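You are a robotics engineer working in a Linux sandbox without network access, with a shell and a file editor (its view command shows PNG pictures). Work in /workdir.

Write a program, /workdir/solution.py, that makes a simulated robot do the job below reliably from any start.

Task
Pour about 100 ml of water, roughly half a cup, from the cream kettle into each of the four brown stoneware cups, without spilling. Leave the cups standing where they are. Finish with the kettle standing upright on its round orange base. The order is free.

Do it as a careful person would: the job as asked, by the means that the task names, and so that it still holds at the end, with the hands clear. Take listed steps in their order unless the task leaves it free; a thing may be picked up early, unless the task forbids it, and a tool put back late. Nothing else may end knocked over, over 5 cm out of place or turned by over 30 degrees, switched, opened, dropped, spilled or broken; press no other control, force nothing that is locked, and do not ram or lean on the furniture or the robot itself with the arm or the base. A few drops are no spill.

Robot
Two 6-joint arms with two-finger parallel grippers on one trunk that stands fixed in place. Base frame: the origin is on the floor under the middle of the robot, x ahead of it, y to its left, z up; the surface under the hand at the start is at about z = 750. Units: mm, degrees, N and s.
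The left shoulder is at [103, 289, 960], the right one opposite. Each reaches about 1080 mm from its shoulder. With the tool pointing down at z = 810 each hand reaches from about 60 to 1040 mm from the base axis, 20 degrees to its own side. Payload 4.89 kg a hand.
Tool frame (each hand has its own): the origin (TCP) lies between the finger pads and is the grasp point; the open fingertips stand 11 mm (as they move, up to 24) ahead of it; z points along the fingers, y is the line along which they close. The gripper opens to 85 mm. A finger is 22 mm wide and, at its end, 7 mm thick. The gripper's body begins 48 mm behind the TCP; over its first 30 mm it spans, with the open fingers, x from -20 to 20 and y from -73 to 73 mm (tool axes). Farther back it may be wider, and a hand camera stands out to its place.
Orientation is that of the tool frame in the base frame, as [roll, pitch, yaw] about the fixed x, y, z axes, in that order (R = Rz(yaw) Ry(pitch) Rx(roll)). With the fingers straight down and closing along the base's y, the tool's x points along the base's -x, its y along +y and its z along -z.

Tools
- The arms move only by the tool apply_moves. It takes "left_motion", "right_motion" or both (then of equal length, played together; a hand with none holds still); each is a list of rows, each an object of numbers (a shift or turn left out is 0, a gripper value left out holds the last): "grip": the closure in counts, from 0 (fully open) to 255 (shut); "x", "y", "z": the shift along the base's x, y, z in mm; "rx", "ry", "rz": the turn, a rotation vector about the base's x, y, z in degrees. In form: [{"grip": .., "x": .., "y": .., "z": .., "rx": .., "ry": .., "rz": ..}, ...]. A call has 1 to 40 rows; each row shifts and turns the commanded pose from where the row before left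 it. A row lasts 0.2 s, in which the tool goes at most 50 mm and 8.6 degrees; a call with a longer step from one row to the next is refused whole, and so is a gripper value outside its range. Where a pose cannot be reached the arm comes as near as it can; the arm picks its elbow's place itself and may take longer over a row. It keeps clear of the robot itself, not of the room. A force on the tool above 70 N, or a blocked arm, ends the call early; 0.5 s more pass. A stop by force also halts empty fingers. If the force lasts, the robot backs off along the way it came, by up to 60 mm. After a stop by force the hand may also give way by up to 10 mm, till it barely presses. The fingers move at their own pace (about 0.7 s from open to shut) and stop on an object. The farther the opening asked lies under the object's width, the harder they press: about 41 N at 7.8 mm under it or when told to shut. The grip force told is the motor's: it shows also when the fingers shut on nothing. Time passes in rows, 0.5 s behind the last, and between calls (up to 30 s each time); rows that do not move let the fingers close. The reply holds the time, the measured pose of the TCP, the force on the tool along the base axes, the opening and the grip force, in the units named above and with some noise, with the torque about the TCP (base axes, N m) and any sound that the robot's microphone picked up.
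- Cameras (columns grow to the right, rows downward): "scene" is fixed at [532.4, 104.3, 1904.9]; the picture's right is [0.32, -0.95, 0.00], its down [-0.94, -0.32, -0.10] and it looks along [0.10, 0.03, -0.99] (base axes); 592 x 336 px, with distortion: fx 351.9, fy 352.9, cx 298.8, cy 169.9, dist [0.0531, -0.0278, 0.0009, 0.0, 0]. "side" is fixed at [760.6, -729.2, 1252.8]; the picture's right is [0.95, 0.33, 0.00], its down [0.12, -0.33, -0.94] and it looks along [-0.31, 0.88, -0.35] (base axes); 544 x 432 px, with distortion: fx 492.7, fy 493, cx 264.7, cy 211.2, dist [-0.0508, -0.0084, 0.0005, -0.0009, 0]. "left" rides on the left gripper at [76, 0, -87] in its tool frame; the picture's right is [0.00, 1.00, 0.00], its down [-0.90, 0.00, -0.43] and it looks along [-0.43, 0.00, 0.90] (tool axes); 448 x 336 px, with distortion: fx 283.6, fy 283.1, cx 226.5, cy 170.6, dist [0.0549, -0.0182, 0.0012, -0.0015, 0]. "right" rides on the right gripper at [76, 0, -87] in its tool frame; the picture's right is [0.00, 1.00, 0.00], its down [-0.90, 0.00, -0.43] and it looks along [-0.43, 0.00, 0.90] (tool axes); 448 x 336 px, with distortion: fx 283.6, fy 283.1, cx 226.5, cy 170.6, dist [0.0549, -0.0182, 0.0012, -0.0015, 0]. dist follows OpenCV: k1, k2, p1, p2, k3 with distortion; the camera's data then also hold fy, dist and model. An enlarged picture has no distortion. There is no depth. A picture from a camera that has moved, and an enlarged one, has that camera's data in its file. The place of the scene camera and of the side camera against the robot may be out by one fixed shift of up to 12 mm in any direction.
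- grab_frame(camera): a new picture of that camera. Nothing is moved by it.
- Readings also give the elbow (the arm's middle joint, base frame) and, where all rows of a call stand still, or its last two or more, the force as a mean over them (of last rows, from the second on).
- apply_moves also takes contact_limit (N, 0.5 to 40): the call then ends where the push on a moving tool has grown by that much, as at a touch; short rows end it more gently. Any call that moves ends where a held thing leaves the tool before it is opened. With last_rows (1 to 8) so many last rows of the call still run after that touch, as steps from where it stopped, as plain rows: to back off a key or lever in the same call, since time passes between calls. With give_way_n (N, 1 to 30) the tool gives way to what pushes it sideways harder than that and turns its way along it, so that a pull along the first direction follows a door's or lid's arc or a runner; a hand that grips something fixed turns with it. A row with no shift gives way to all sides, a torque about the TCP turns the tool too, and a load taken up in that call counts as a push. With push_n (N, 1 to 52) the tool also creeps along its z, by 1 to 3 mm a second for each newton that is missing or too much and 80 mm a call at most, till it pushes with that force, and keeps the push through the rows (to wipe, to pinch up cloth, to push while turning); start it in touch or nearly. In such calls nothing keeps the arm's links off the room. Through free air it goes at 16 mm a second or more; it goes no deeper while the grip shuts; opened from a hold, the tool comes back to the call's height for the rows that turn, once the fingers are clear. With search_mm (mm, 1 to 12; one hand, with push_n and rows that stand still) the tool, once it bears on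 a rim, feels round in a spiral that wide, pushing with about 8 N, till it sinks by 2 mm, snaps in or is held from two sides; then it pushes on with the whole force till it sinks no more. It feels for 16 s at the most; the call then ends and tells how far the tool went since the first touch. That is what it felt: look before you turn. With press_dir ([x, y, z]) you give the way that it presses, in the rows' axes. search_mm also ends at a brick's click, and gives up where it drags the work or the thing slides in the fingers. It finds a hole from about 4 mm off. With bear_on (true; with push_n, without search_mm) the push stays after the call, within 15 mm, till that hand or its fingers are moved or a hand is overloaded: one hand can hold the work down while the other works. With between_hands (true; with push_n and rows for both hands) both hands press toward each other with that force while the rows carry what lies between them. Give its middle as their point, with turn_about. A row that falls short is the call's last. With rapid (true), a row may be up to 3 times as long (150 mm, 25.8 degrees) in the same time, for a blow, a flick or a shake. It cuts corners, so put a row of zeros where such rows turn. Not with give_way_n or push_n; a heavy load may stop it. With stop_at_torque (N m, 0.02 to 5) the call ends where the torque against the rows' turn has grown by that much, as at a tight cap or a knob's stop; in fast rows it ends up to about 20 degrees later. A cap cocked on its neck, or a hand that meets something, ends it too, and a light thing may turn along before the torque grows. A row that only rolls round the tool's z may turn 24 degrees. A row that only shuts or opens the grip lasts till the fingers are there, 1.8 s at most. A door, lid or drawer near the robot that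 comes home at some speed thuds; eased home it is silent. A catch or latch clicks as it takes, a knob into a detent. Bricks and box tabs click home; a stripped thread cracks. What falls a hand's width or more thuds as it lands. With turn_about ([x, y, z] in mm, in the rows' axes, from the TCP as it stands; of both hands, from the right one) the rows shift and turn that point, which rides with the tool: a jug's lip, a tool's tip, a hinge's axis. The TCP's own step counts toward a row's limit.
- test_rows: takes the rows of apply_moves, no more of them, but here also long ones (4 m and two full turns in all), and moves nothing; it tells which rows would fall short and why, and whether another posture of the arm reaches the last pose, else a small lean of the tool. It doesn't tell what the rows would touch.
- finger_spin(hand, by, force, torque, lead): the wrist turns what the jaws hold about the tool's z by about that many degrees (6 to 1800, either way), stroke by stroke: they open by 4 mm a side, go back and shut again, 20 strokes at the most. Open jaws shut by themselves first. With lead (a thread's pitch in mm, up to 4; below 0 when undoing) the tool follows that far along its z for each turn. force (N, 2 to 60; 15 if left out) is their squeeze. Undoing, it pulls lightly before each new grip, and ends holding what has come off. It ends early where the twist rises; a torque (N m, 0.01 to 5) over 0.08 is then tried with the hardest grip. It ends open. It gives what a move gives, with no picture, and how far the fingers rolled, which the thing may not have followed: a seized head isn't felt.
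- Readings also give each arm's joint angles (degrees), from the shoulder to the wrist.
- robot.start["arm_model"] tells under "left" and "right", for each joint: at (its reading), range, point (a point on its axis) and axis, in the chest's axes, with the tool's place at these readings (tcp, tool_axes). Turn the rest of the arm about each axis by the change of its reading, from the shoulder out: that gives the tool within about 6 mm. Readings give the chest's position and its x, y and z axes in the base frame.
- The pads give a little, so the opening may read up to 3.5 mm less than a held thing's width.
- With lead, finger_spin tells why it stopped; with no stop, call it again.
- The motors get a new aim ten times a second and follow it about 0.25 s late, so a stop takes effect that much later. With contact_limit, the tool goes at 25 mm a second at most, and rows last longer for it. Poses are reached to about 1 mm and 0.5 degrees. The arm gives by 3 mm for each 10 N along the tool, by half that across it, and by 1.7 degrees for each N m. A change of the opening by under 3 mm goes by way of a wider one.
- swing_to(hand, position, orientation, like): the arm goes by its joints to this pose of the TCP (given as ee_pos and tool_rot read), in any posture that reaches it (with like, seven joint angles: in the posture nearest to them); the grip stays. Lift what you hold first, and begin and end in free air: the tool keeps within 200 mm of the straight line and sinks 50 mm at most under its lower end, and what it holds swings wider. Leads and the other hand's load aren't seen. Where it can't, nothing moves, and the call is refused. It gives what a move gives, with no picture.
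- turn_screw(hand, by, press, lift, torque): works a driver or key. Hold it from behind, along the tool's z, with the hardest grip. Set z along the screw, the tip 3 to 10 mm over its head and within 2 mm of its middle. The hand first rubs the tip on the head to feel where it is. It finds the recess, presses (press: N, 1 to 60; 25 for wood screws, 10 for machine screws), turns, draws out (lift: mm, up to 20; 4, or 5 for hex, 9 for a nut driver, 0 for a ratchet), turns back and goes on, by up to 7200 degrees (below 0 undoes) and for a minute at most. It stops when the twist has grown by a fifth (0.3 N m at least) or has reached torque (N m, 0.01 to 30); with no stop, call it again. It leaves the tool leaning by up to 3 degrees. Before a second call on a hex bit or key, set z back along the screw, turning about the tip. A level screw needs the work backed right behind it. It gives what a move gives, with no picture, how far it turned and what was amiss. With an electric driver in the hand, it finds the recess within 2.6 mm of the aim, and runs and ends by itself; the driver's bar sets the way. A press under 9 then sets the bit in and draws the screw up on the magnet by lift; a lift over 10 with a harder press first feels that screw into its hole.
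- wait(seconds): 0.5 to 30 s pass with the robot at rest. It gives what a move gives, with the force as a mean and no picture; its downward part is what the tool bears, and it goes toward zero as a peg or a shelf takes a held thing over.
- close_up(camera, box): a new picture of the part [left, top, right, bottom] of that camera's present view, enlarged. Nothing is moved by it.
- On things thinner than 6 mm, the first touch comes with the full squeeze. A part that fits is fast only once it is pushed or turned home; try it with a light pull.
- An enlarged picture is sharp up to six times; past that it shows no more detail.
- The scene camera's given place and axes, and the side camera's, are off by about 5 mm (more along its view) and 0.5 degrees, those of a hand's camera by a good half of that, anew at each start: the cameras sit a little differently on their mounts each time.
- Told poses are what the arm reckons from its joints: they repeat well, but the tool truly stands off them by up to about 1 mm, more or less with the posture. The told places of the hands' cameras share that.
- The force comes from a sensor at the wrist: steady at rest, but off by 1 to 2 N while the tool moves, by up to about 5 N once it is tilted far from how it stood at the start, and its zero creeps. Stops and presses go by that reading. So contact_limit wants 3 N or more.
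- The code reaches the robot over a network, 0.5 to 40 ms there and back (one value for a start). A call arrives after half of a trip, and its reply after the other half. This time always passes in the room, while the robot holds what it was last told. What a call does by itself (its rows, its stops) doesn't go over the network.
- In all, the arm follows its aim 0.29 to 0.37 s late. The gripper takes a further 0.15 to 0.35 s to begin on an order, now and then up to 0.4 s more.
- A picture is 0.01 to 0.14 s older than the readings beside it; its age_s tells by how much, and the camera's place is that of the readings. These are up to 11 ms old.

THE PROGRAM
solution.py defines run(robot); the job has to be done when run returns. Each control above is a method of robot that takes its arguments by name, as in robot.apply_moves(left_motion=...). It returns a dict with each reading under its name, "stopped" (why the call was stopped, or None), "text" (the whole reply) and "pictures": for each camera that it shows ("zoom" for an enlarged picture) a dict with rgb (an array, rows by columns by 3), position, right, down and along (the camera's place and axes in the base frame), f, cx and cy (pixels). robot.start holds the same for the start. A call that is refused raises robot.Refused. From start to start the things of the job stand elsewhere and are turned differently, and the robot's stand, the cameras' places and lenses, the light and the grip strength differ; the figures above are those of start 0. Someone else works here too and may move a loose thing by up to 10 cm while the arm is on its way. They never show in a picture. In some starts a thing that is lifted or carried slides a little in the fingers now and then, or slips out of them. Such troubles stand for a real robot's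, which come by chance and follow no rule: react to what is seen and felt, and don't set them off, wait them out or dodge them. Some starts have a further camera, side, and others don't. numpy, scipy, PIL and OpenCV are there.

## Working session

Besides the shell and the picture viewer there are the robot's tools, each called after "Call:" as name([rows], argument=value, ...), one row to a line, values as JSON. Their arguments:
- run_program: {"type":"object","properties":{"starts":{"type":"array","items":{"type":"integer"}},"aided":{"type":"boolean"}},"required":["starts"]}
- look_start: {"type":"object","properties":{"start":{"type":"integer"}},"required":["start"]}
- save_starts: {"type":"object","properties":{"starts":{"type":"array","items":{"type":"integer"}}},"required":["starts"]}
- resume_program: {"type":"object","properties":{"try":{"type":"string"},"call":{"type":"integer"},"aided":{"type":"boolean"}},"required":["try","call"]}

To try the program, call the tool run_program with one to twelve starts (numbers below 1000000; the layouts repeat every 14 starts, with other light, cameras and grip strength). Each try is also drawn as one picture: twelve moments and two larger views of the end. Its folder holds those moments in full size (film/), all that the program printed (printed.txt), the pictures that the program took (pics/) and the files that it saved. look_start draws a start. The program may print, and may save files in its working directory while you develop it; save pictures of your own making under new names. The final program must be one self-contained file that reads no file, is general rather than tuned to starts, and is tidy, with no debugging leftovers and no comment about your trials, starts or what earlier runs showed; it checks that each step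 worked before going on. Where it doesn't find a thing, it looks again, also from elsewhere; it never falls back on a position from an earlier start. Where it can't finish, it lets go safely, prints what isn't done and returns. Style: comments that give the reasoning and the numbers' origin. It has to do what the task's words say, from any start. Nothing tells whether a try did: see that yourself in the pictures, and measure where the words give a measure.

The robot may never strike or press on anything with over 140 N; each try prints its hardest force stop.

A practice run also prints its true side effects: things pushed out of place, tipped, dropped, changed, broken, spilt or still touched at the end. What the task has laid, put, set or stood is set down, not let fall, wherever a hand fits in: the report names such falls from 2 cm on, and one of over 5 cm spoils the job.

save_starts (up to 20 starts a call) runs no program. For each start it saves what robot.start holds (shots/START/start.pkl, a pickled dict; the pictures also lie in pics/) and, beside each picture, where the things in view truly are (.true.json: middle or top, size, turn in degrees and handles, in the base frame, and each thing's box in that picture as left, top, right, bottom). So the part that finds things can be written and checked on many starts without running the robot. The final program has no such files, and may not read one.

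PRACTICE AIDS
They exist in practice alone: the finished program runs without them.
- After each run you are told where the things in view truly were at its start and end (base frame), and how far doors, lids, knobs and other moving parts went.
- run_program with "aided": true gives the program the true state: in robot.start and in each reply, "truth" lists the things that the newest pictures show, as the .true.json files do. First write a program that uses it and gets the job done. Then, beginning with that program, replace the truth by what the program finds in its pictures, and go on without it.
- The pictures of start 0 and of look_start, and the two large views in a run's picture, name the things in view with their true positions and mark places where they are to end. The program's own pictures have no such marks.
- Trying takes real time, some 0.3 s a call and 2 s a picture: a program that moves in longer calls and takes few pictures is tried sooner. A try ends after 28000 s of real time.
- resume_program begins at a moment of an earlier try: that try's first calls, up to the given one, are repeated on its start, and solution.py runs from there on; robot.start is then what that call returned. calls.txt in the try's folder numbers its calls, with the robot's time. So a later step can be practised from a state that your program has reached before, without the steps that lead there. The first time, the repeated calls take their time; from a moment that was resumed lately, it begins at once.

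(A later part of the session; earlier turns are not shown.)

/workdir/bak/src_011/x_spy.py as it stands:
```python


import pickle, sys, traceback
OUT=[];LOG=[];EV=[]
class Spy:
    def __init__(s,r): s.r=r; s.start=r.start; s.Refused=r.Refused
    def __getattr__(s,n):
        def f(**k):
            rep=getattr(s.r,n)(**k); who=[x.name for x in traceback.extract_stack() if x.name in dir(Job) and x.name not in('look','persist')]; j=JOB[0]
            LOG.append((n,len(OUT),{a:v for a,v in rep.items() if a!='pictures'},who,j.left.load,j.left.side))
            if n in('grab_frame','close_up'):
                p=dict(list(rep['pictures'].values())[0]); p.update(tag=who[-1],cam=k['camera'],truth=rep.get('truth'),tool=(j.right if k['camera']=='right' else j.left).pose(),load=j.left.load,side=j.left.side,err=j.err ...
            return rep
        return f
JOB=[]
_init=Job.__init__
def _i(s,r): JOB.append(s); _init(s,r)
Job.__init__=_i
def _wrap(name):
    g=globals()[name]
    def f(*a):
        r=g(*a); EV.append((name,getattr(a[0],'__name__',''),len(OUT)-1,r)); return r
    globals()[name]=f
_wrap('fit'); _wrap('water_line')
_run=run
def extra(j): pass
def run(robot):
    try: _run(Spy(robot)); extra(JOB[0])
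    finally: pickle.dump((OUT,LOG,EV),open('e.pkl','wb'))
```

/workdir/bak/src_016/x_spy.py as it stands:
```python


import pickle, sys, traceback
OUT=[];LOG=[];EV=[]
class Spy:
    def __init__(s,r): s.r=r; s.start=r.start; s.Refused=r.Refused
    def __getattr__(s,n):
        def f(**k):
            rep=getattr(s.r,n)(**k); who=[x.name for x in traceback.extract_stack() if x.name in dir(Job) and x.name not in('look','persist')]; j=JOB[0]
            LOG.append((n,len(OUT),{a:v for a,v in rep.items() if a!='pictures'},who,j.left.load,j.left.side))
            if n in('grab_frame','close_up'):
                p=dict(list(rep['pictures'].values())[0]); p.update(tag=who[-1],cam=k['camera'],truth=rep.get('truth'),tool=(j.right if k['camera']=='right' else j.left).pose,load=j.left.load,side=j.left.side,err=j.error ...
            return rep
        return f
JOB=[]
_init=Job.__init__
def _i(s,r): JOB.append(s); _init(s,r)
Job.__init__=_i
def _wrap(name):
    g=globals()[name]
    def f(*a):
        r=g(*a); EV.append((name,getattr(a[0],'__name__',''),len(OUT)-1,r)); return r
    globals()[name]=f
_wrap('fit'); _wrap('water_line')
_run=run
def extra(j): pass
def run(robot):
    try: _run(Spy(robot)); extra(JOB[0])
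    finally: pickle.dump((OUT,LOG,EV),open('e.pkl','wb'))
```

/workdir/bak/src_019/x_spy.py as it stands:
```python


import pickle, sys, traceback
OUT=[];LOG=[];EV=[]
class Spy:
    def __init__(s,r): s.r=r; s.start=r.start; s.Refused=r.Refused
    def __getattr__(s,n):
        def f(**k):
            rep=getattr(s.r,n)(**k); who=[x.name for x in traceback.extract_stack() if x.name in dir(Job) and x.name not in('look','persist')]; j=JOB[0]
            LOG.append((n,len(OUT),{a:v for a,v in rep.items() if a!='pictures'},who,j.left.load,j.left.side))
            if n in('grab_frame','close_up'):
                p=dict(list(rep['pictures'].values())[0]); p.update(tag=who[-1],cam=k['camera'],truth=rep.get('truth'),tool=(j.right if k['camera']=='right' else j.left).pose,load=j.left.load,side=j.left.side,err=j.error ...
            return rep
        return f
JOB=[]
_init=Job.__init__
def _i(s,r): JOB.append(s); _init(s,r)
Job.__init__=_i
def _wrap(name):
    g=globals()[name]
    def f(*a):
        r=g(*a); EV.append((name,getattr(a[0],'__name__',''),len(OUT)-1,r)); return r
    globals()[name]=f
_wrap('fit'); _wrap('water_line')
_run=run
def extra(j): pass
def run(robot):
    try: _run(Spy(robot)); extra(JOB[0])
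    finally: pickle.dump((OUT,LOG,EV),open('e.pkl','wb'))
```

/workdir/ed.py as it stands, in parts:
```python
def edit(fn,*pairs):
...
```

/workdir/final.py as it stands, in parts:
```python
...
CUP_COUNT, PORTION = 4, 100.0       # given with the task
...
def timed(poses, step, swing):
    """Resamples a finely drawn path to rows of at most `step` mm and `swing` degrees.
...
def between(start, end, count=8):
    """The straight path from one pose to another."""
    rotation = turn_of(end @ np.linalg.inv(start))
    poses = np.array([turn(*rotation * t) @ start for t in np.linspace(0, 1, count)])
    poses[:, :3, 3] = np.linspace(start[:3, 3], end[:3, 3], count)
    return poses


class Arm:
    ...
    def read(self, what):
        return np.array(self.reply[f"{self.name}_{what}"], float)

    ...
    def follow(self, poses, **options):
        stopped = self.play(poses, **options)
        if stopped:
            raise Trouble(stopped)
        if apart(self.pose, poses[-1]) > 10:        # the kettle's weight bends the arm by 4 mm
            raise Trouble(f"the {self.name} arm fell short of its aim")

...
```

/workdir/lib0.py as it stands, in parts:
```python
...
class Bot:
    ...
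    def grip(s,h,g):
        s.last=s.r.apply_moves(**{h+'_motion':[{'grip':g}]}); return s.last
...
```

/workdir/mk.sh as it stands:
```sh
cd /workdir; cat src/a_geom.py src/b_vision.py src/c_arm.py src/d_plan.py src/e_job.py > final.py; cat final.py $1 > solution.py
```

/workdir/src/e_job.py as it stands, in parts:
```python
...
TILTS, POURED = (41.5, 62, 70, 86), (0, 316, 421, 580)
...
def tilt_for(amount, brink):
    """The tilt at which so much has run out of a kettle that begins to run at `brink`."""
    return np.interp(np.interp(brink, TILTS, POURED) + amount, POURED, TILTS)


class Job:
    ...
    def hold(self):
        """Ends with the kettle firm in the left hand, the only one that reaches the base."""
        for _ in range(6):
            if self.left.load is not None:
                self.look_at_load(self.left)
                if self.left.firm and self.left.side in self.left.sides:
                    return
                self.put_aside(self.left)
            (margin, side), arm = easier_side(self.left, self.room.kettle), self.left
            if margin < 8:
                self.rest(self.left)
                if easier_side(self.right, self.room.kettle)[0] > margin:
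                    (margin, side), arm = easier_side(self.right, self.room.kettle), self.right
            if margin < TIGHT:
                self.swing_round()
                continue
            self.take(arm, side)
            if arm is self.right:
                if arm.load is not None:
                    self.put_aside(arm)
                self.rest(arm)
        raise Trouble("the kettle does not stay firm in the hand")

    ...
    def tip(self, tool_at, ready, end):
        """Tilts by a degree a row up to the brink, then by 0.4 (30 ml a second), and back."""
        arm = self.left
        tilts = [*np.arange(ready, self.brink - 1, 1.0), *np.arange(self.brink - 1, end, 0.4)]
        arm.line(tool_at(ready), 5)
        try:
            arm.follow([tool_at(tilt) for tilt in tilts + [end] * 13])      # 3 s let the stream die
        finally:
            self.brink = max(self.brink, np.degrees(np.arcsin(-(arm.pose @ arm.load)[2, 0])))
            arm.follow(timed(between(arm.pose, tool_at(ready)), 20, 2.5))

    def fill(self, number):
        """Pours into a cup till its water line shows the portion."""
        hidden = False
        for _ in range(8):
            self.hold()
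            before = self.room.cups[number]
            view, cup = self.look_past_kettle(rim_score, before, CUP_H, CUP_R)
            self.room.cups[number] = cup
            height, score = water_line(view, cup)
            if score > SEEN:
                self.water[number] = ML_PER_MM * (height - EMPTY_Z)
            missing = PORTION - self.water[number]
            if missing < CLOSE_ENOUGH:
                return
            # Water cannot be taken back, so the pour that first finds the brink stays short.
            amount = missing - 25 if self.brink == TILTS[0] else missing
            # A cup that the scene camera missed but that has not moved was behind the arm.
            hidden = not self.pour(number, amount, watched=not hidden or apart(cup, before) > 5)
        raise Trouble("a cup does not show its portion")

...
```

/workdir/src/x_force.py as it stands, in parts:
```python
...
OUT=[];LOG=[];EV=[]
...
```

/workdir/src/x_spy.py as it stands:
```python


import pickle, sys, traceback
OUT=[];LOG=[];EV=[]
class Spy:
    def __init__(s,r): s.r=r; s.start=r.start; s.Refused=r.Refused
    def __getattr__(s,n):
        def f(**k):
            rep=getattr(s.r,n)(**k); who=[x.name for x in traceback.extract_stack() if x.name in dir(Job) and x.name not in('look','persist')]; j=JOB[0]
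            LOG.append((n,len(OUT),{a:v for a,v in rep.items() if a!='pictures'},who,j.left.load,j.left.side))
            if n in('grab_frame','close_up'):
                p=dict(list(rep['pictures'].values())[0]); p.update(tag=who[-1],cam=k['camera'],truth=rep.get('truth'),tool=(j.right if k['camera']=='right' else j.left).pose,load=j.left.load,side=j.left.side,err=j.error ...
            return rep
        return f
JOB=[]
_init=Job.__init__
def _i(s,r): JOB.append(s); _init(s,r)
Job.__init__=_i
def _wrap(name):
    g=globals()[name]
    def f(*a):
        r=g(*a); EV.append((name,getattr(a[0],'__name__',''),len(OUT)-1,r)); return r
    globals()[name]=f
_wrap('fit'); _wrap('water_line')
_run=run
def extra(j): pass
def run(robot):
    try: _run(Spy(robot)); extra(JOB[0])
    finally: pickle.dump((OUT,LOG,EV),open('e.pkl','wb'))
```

```bash
cd /workdir && cat > pw.py <<'E'
import pickle,sys,glob,numpy as np
for run in sys.argv[1:]:
  for d in sorted(glob.glob(f'runs/{run}_start*')):
    try: OUT,LOG,EV=pickle.load(open(d+'/e.pkl','rb'))
    except Exception as e: continue
    out=[];w=None;gf=0
    for i,(n,k,rep,who,load,side) in enumerate(LOG):
        if not who: continue
        if 'left_grip_width' in rep and n=='apply_moves':
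            w=rep['left_grip_width']; gf=max(gf,rep['left_grip_force'])
        if who[-1]=='look_at_load' and who[-2] in('pour','hold'): out.append(('[%.1f]' if who[-2]=='pour' else '%.1f')%w)
    print(d[5:],'%.0fN'%gf,*out)
E
python pw.py 019 023 024
```

```text
019_start39 38N
019_start41 38N 15.2 [15.2] 15.2 [15.2] 14.7 15.2 [15.2] 14.7 15.2 [14.7] 14.7 14.7 [14.7] 14.7 14.7
019_start42 44N 14.8 [14.8] 14.8 [14.8] 14.8 14.8 14.8 [14.8] 14.8 14.8 [14.5] 14.5 14.5 [14.5] 14.5 14.5 14.8 14.8 14.8
019_start43 26N 17.9 [17.9] 14.7 [16.0] 14.7 15.7 [16.0] 14.7 14.7 [14.7] 14.4 14.7 [14.7] 14.4 14.7
019_start44 38N 14.8 14.8 [14.8] 14.8 14.8 [14.8] 14.8 14.8 14.8 [14.8] 14.8 14.8 [14.8] 14.8 14.8 [14.8] 14.8 14.8
019_start45 33N 15.1 15.1 [15.1] 14.8 14.8 [14.8] 14.8 14.8 [14.8] 14.8 14.8 [14.8] 14.8 14.8 [14.8] 14.8 14.8
019_start46 27N 22.4 17.6 [17.6] 14.8 [14.8] 14.8 16.0 [16.0] 14.8 15.2 [15.6] 14.8 14.8 [14.8] 14.8 14.8 [14.8] 14.8 14.8 [14.8] 14.8 14.8
019_start47 27N 16.3 [16.3] 14.7 [15.7] 14.4 16.0 [15.2] 14.4 14.7 [14.4] 14.4 14.7 [14.4] 14.4 14.7
019_start48 36N 14.7 [14.7] 14.7 [14.7] 14.7 14.7 [14.7] 14.7 14.7 [14.7] 14.5 14.7 [14.5] 14.5 14.7 [14.5] 14.7 16.8 14.7 [14.7] 14.5 [14.5] 14.5 14.7
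019_start49 44N 14.7 [15.2] 14.7 [14.7] 14.7 14.7 [14.5] 14.5 14.5 [14.5] 14.5 14.7 [14.5] 14.5 14.7 [14.5] 14.5 14.7 14.7 14.7 14.7 14.7 14.7
019_start50 22N 19.2 [18.9] 14.7 16.3 [17.3] 14.7 17.6 [16.3] 14.7 16.8 14.7 [14.7] 14.4 15.2 [14.4] 14.4 14.7
019_start51 38N 14.8 [14.8] 14.4 [14.8] 14.8 14.8 [14.8] 14.4 14.8 14.8 [14.8] 14.4 [14.8] 14.4 14.8 [14.4] 14.4 14.8
023_start207 41N 14.8 [14.8] 14.8 [14.8] 14.8 14.8 [14.8] 14.3 14.8 [14.3] 14.3 14.8 [14.8] 14.3 14.8 [14.8] 14.3 14.8
023_start215 39N 14.7 [14.7] 14.7 [14.7] 14.7 14.7 [14.7] 14.7 14.7 [14.7] 14.5 14.7 [14.7] 14.5 14.7
023_start39 38N 15.1 [15.1] 15.1 [14.8] 14.8 14.8 14.8 [14.8] 14.8 14.8 [14.3] 14.3 14.3 [14.3] 14.3 14.3
023_start42 44N 14.8 [14.8] 14.8 [14.8] 14.5 14.8 [14.8] 14.8 15.1 [15.1] 14.8 14.8 [14.8] 14.5 14.8 [14.5] 14.5 14.5
023_start48 36N 14.7 [15.2] 14.7 [14.7] 14.7 14.7 14.7 [14.7] 14.7 14.7 14.7 14.7 [14.7] 14.5 14.7 [14.7] 14.5 14.7
023_start49 43N 14.7 [14.7] 14.5 [14.5] 14.5 14.5 [14.5] 14.5 14.5 [14.5] 14.5 14.5 [14.5] 14.5 14.5
024_start52 34N 15.2 [15.2] 14.8 [14.8] 14.8 14.8 [14.8] 14.5 14.8 [14.8] 14.5 14.8 17.5 [17.2] 16.0 [14.5] 14.5 14.8
024_start53 29N 16.4 [16.4] 14.8 [15.1] 14.8 15.1 [14.8] 14.8 14.8 [14.8] 14.8 14.8 [14.8] 14.8 14.8
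024_start54 24N 24.4 [19.1] 14.7 16.4 [16.0] 16.0 17.6 [16.8] 14.7 16.8 [16.0] 14.7 15.5 [14.7] 14.7 14.7 [14.5] 14.5 14.7 14.7
024_start55 29N 16.6 [16.6] 14.7 14.7 [15.4] 14.7 15.4 [14.7] 14.7 14.7 [14.7] 14.7 14.7 [14.7] 14.4 14.7
024_start56 21N 20.3 [19.5] 15.6 [17.2] 14.8 18.3 19.5 [16.8] 14.8 17.6 [14.8] 14.8 16.4 [14.8] 14.4 17.9 18.3
024_start57 36N 14.7 [14.7] 14.7 [14.7] 14.7 14.7 14.7 [14.7] 14.7 14.7 [14.7] 14.7 14.7 [14.7] 14.4 14.7
024_start58 38N 14.8 [14.8] 14.8 [14.8] 14.8 14.8 [14.8] 14.3 14.8 [14.8] 14.3 14.8 [14.3] 14.3 14.8
024_start59 38N 14.7 [14.7] 14.7 [14.7] 14.7 14.7 [14.7] 14.7 14.7 [14.3] 14.3 14.7 [14.7] 14.3 14.7 [14.7] 14.3 14.7
024_start60 34N 15.2 14.9 [14.9] 14.9 14.9 [14.9] 14.9 14.9 [14.9] 14.9 14.9 [14.9] 14.9 14.9 [14.9] 14.3 14.9
024_start61 40N 14.8 14.8 [14.8] 14.8 14.8 [14.8] 14.8 14.8 [14.8] 14.8 14.8 [14.8] 14.8 14.8 [14.8] 14.8 14.8 [14.8] 14.4 14.8 [14.4] 14.4 14.8
024_start62 42N 14.9 [14.9] 14.9 [14.9] 14.9 14.9 [14.9] 14.9 14.9 [14.9] 14.9 14.9 [14.5] 14.5 14.5 [14.5] 14.5 14.5
024_start63 24N 17.6 [17.6] 14.7 [16.6] 14.7 16.3 [16.3] 14.7 14.7 [14.7] 14.7 14.7 [14.7] 14.4 14.7
```

```bash
cd /workdir && cp -r src bak/src_024 && cat ed.py && python - <<'E'
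from ed import edit
edit('src/e_job.py',
('''        """Ends with the kettle firm in the left hand, the only one that reaches the base."""
        for _ in range(6):
''','''        """Ends with the kettle firm in the left hand, the only one that reaches the base.

        Tells whether that took a new grip.
        """
        for attempt in range(6):
'''),
('''                if self.left.firm and self.left.side in self.left.sides:
                    return
''','''                if self.left.firm and self.left.side in self.left.sides:
                    return attempt > 0
'''),
('''            arm.follow(timed(between(arm.pose, tool_at(ready)), 20, 2.5))
''','''            # So steep, the kettle no longer pries the jaws; if they gape by a mm, it is wedged askew.
            arm.firm = arm.read("grip_width") < 15.6
            arm.follow(timed(between(arm.pose, tool_at(ready)), 20, 2.5))
'''),
('''        for _ in range(8):
            self.hold()
''','''        for _ in range(8):
            regripped = self.hold()
'''),
('''            missing = PORTION - self.water[number]
''','''            if regripped:       # the old grip may have tilted it less than was told; the cups show that
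                self.brink = min(self.brink, tilt_for(sum(self.water), TILTS[0]))
            missing = PORTION - self.water[number]
'''))
E
cat mk.sh; sh mk.sh; cat mock.py | head -80; timeout 550 python mock.py 2>&1 | tail -20
```

```text
def edit(fn,*pairs):
    s=open(fn).read()
    for a,b in pairs:
        if isinstance(a,tuple):
            i=s.index(a[0]); j=s.index(a[1],i) if a[1] else len(s); s=s[:i]+b+s[j:]
        else:
            assert a in s,a; s=s.replace(a,b)
    open(fn,'w').write(s)
cd /workdir; cat src/a_geom.py src/b_vision.py src/c_arm.py src/d_plan.py src/e_job.py > final.py; cat final.py $1 > solution.py
import sys,time,io,contextlib,numpy as np, final as S
from tr import truth,start
from final import shift,turn,standing,place,length,bearing
def lay(i):
    T=truth(i); g=lambda n:[t for t in T if t['name']==n]
    k=g('electric kettle')[0]; K=standing(k['centre'],k['yaw']+180)@shift(16); ph=g('mobile phone')[0]['centre']
    return K,[standing(c['centre'],0) for c in g('stoneware cup')],[standing(b['top'],0) for b in g('kettle base') if 'top' in b][0],standing((997+ph[0]-563,597+ph[1]-429),0)
class Mock:
    class Refused(Exception): pass
    def __init__(s,i,seed=None,slip=0,spin=0):
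        s.start=start(i); s.K,s.cups,s.base,s.corner=lay(i%14); s.rng=np.random.default_rng(seed); s.slip=slip
        if seed is not None:
            for thing in [s.K]+s.cups[:seed%3]:
                for _ in range(100):
                    a=s.rng.uniform(0,7); q=thing[:2,3]+s.rng.uniform(30,100)*np.array([np.cos(a),np.sin(a)]); R=105 if thing is s.K else 38
                    if q[0]<s.corner[0,3]-R and q[1]>-240 and all(length(q-o[:2,3])>R+r+5 for o,r in [(s.K,105),(s.base,69)]+[(c,38) for c in s.cups] if o is not thing): thing[:2,3]=q; break
            s.K=s.K@turn(z=s.rng.uniform(-spin,spin))
        s.K0=s.K.copy(); s.T={}
        for h in('left','right'):
            P=shift(*s.start[h+'_ee_pos']); P[:3,:3]=S.Rotation.from_euler('xyz',s.start[h+'_tool_rot'],degrees=True).as_matrix(); s.T[h]=P
        s.w=dict(left=85,right=85); s.held=None; s.t=0; s.pics=0; s.lean=0; s.brink=42; s.water=[0]*4; s.takes=''; s.spill=0
    def rep(s,stop=None):
        r={'stopped':stop}
        for h in s.T: r.update({h+'_ee_pos':s.T[h][:3,3],h+'_tool_rot':S.Rotation.from_matrix(s.T[h][:3,:3]).as_euler('xyz',degrees=True),h+'_grip_width':s.w[h],h+'_wrist_force':[0,0,-10.*(s.held==h)]})
        return r
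    def wait(s,seconds): return s.rep()
    def apply_moves(s,contact_limit=None,**k):
        (n,rows),=k.items(); h=n[:-7]; s.t+=.5
        for r in rows:
            s.t+=.2; d=[r.get(a,0) for a in 'xyz']; w=[r.get('r'+a,0) for a in 'xyz']
            if length(d)>50 or length(w)>8.6: raise Mock.Refused('long')
            T=turn(*w)@s.T[h]; T[:3,3]=s.T[h][:3,3]+d; s.T[h]=T
            if 'grip' in r:
                s.w[h]={0:85,128:43,160:31,255:14.7}[r['grip']]
                if r['grip']==255:
                    s.side=1 if T[:3,2]@s.K[:3,1]<0 else -1; s.held=h; s.L=np.linalg.inv(T)@s.K; s.lean=0; s.takes+=h[0]
                elif s.held==h: s.held=None; s.K=standing(s.K[:2,3],bearing(s.K[:,0]),766 if length(s.K[:2,3]-s.base[:2,3])<50 else 750)
            if s.held==h:
                if s.rng.random()<s.slip: s.lean=min(12,s.lean+4)
                s.K=T@s.L@S.drooping(s.side,s.lean,s.lean,0); tilt=np.degrees(np.arcsin(-s.K[2,0]))
                if tilt>s.brink:
                    dd=[length(place(s.K,S.LIP)[:2]-c[:2,3]) for c in s.cups]; s.water[np.argmin(dd)]+=(17.5-.2*(tilt-42))*(tilt-s.brink); s.brink=tilt; s.spill+=min(dd)>25
                if contact_limit and tilt<5 and s.K[2,3]<(765 if length(s.K[:2,3]-s.base[:2,3])<50 else 749): return s.rep('touch')
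        return s.rep()
    def grab_frame(s,camera): s.pics+=1; return {'pictures':s.start['pictures']}
    def close_up(s,camera,box): s.pics+=1; return {'pictures':{'zoom':s.start['pictures'][camera]}}
def go(i,seed=None,slip=0,spin=0):
    m=Mock(i,seed,slip,spin)
    def seek(score,view,pose,reach,step=2):
        t={S.wall_score:[m.corner],S.base_score:[m.base],S.cup_score:m.cups,S.rim_score:m.cups}[score]; return min(t,key=lambda c:S.apart(c,pose)).copy(),0.9
    S.seek=seek; S.find_kettle=lambda v,p,r:(m.K.copy(),.9); S.find_cups=lambda v,p,r:[(c.copy(),.9) for c in m.cups]; S.mount_error=lambda v,t:(np.zeros(3),.9)
    S.fit=lambda sc,v,posed,*t:(posed(*[0]*len(t)),.9,np.array([0,m.lean,m.lean,0] if len(t)==4 else [0]*len(t))); S.stitch=lambda f,t,s:f
    S.water_line=lambda v,c:(lambda w:(w/S.ML_PER_MM+S.EMPTY_Z,.9*(w>35)))(m.water[np.argmin([S.apart(c,o) for o in m.cups])])
    S.is_bare=lambda v,q:q[1]>-200 and all(length(np.array(q)-o[:2,3])>96+r for o,r in [(m.K0,95),(m.base,69)]+[(c,45) for c in m.cups])
    t0=time.time(); o=io.StringIO()
    with contextlib.redirect_stdout(o): S.run(m)
    bad=sorted({l for l in o.getvalue().splitlines() if not l.startswith('Done') and 'holds' not in l})
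    return f'{i} {seed} K {m.K0[:2,3].round()} {bearing(-m.K0[:,0]):.0f} sim {m.t:.0f} pics {m.pics} cpu {time.time()-t0:.0f} {m.takes} {np.round(m.water)} spill {m.spill} {bad}'
if __name__=='__main__':
    for i in range(14): print(go(i,slip=0.004*(i%2)),flush=True)
0 None K [ 550. -191.] 10 sim 192 pics 44 cpu 2 l [101. 102.  96.  93.] spill 0 []
1 None K [ 516. -106.] -77 sim 192 pics 42 cpu 2 l [ 93. 102. 101.  96.] spill 0 []
2 None K [ 644. -113.] 1 sim 196 pics 45 cpu 2 l [102. 101.  93.  96.] spill 0 []
3 None K [574.  16.] -23 sim 195 pics 43 cpu 2 l [101. 102.  93.  96.] spill 0 []
4 None K [488. -44.] 33 sim 191 pics 43 cpu 2 l [101. 102.  96.  93.] spill 0 []
5 None K [719. -98.] 44 sim 230 pics 46 cpu 2 ll [101. 102.  96.  93.] spill 0 []
6 None K [641. -28.] 13 sim 195 pics 44 cpu 2 l [102. 101.  93.  96.] spill 0 []
7 None K [573. -74.] 170 sim 299 pics 58 cpu 3 lll [102.  93. 101.  92.] spill 0 []
8 None K [692. -96.] 147 sim 192 pics 43 cpu 2 l [101. 102.  96.  93.] spill 0 []
9 None K [ 738. -140.] 156 sim 284 pics 53 cpu 3 lll [101. 101.  96.  93.] spill 0 []
10 None K [ 875. -169.] 32 sim 194 pics 43 cpu 2 l [102. 101.  93.  96.] spill 0 []
11 None K [ 533. -218.] -2 sim 233 pics 43 cpu 2 ll [101. 102.  96.  93.] spill 0 []
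12 None K [ 877. -117.] 146 sim 239 pics 46 cpu 3 rl [102. 101.  93.  96.] spill 0 []
13 None K [771. -16.] -177 sim 312 pics 56 cpu 3 llll [102. 101.  96.  93.] spill 0 []
```

```bash
cd /workdir && sh mk.sh src/x_spy.py
```

```text
(no output)
```

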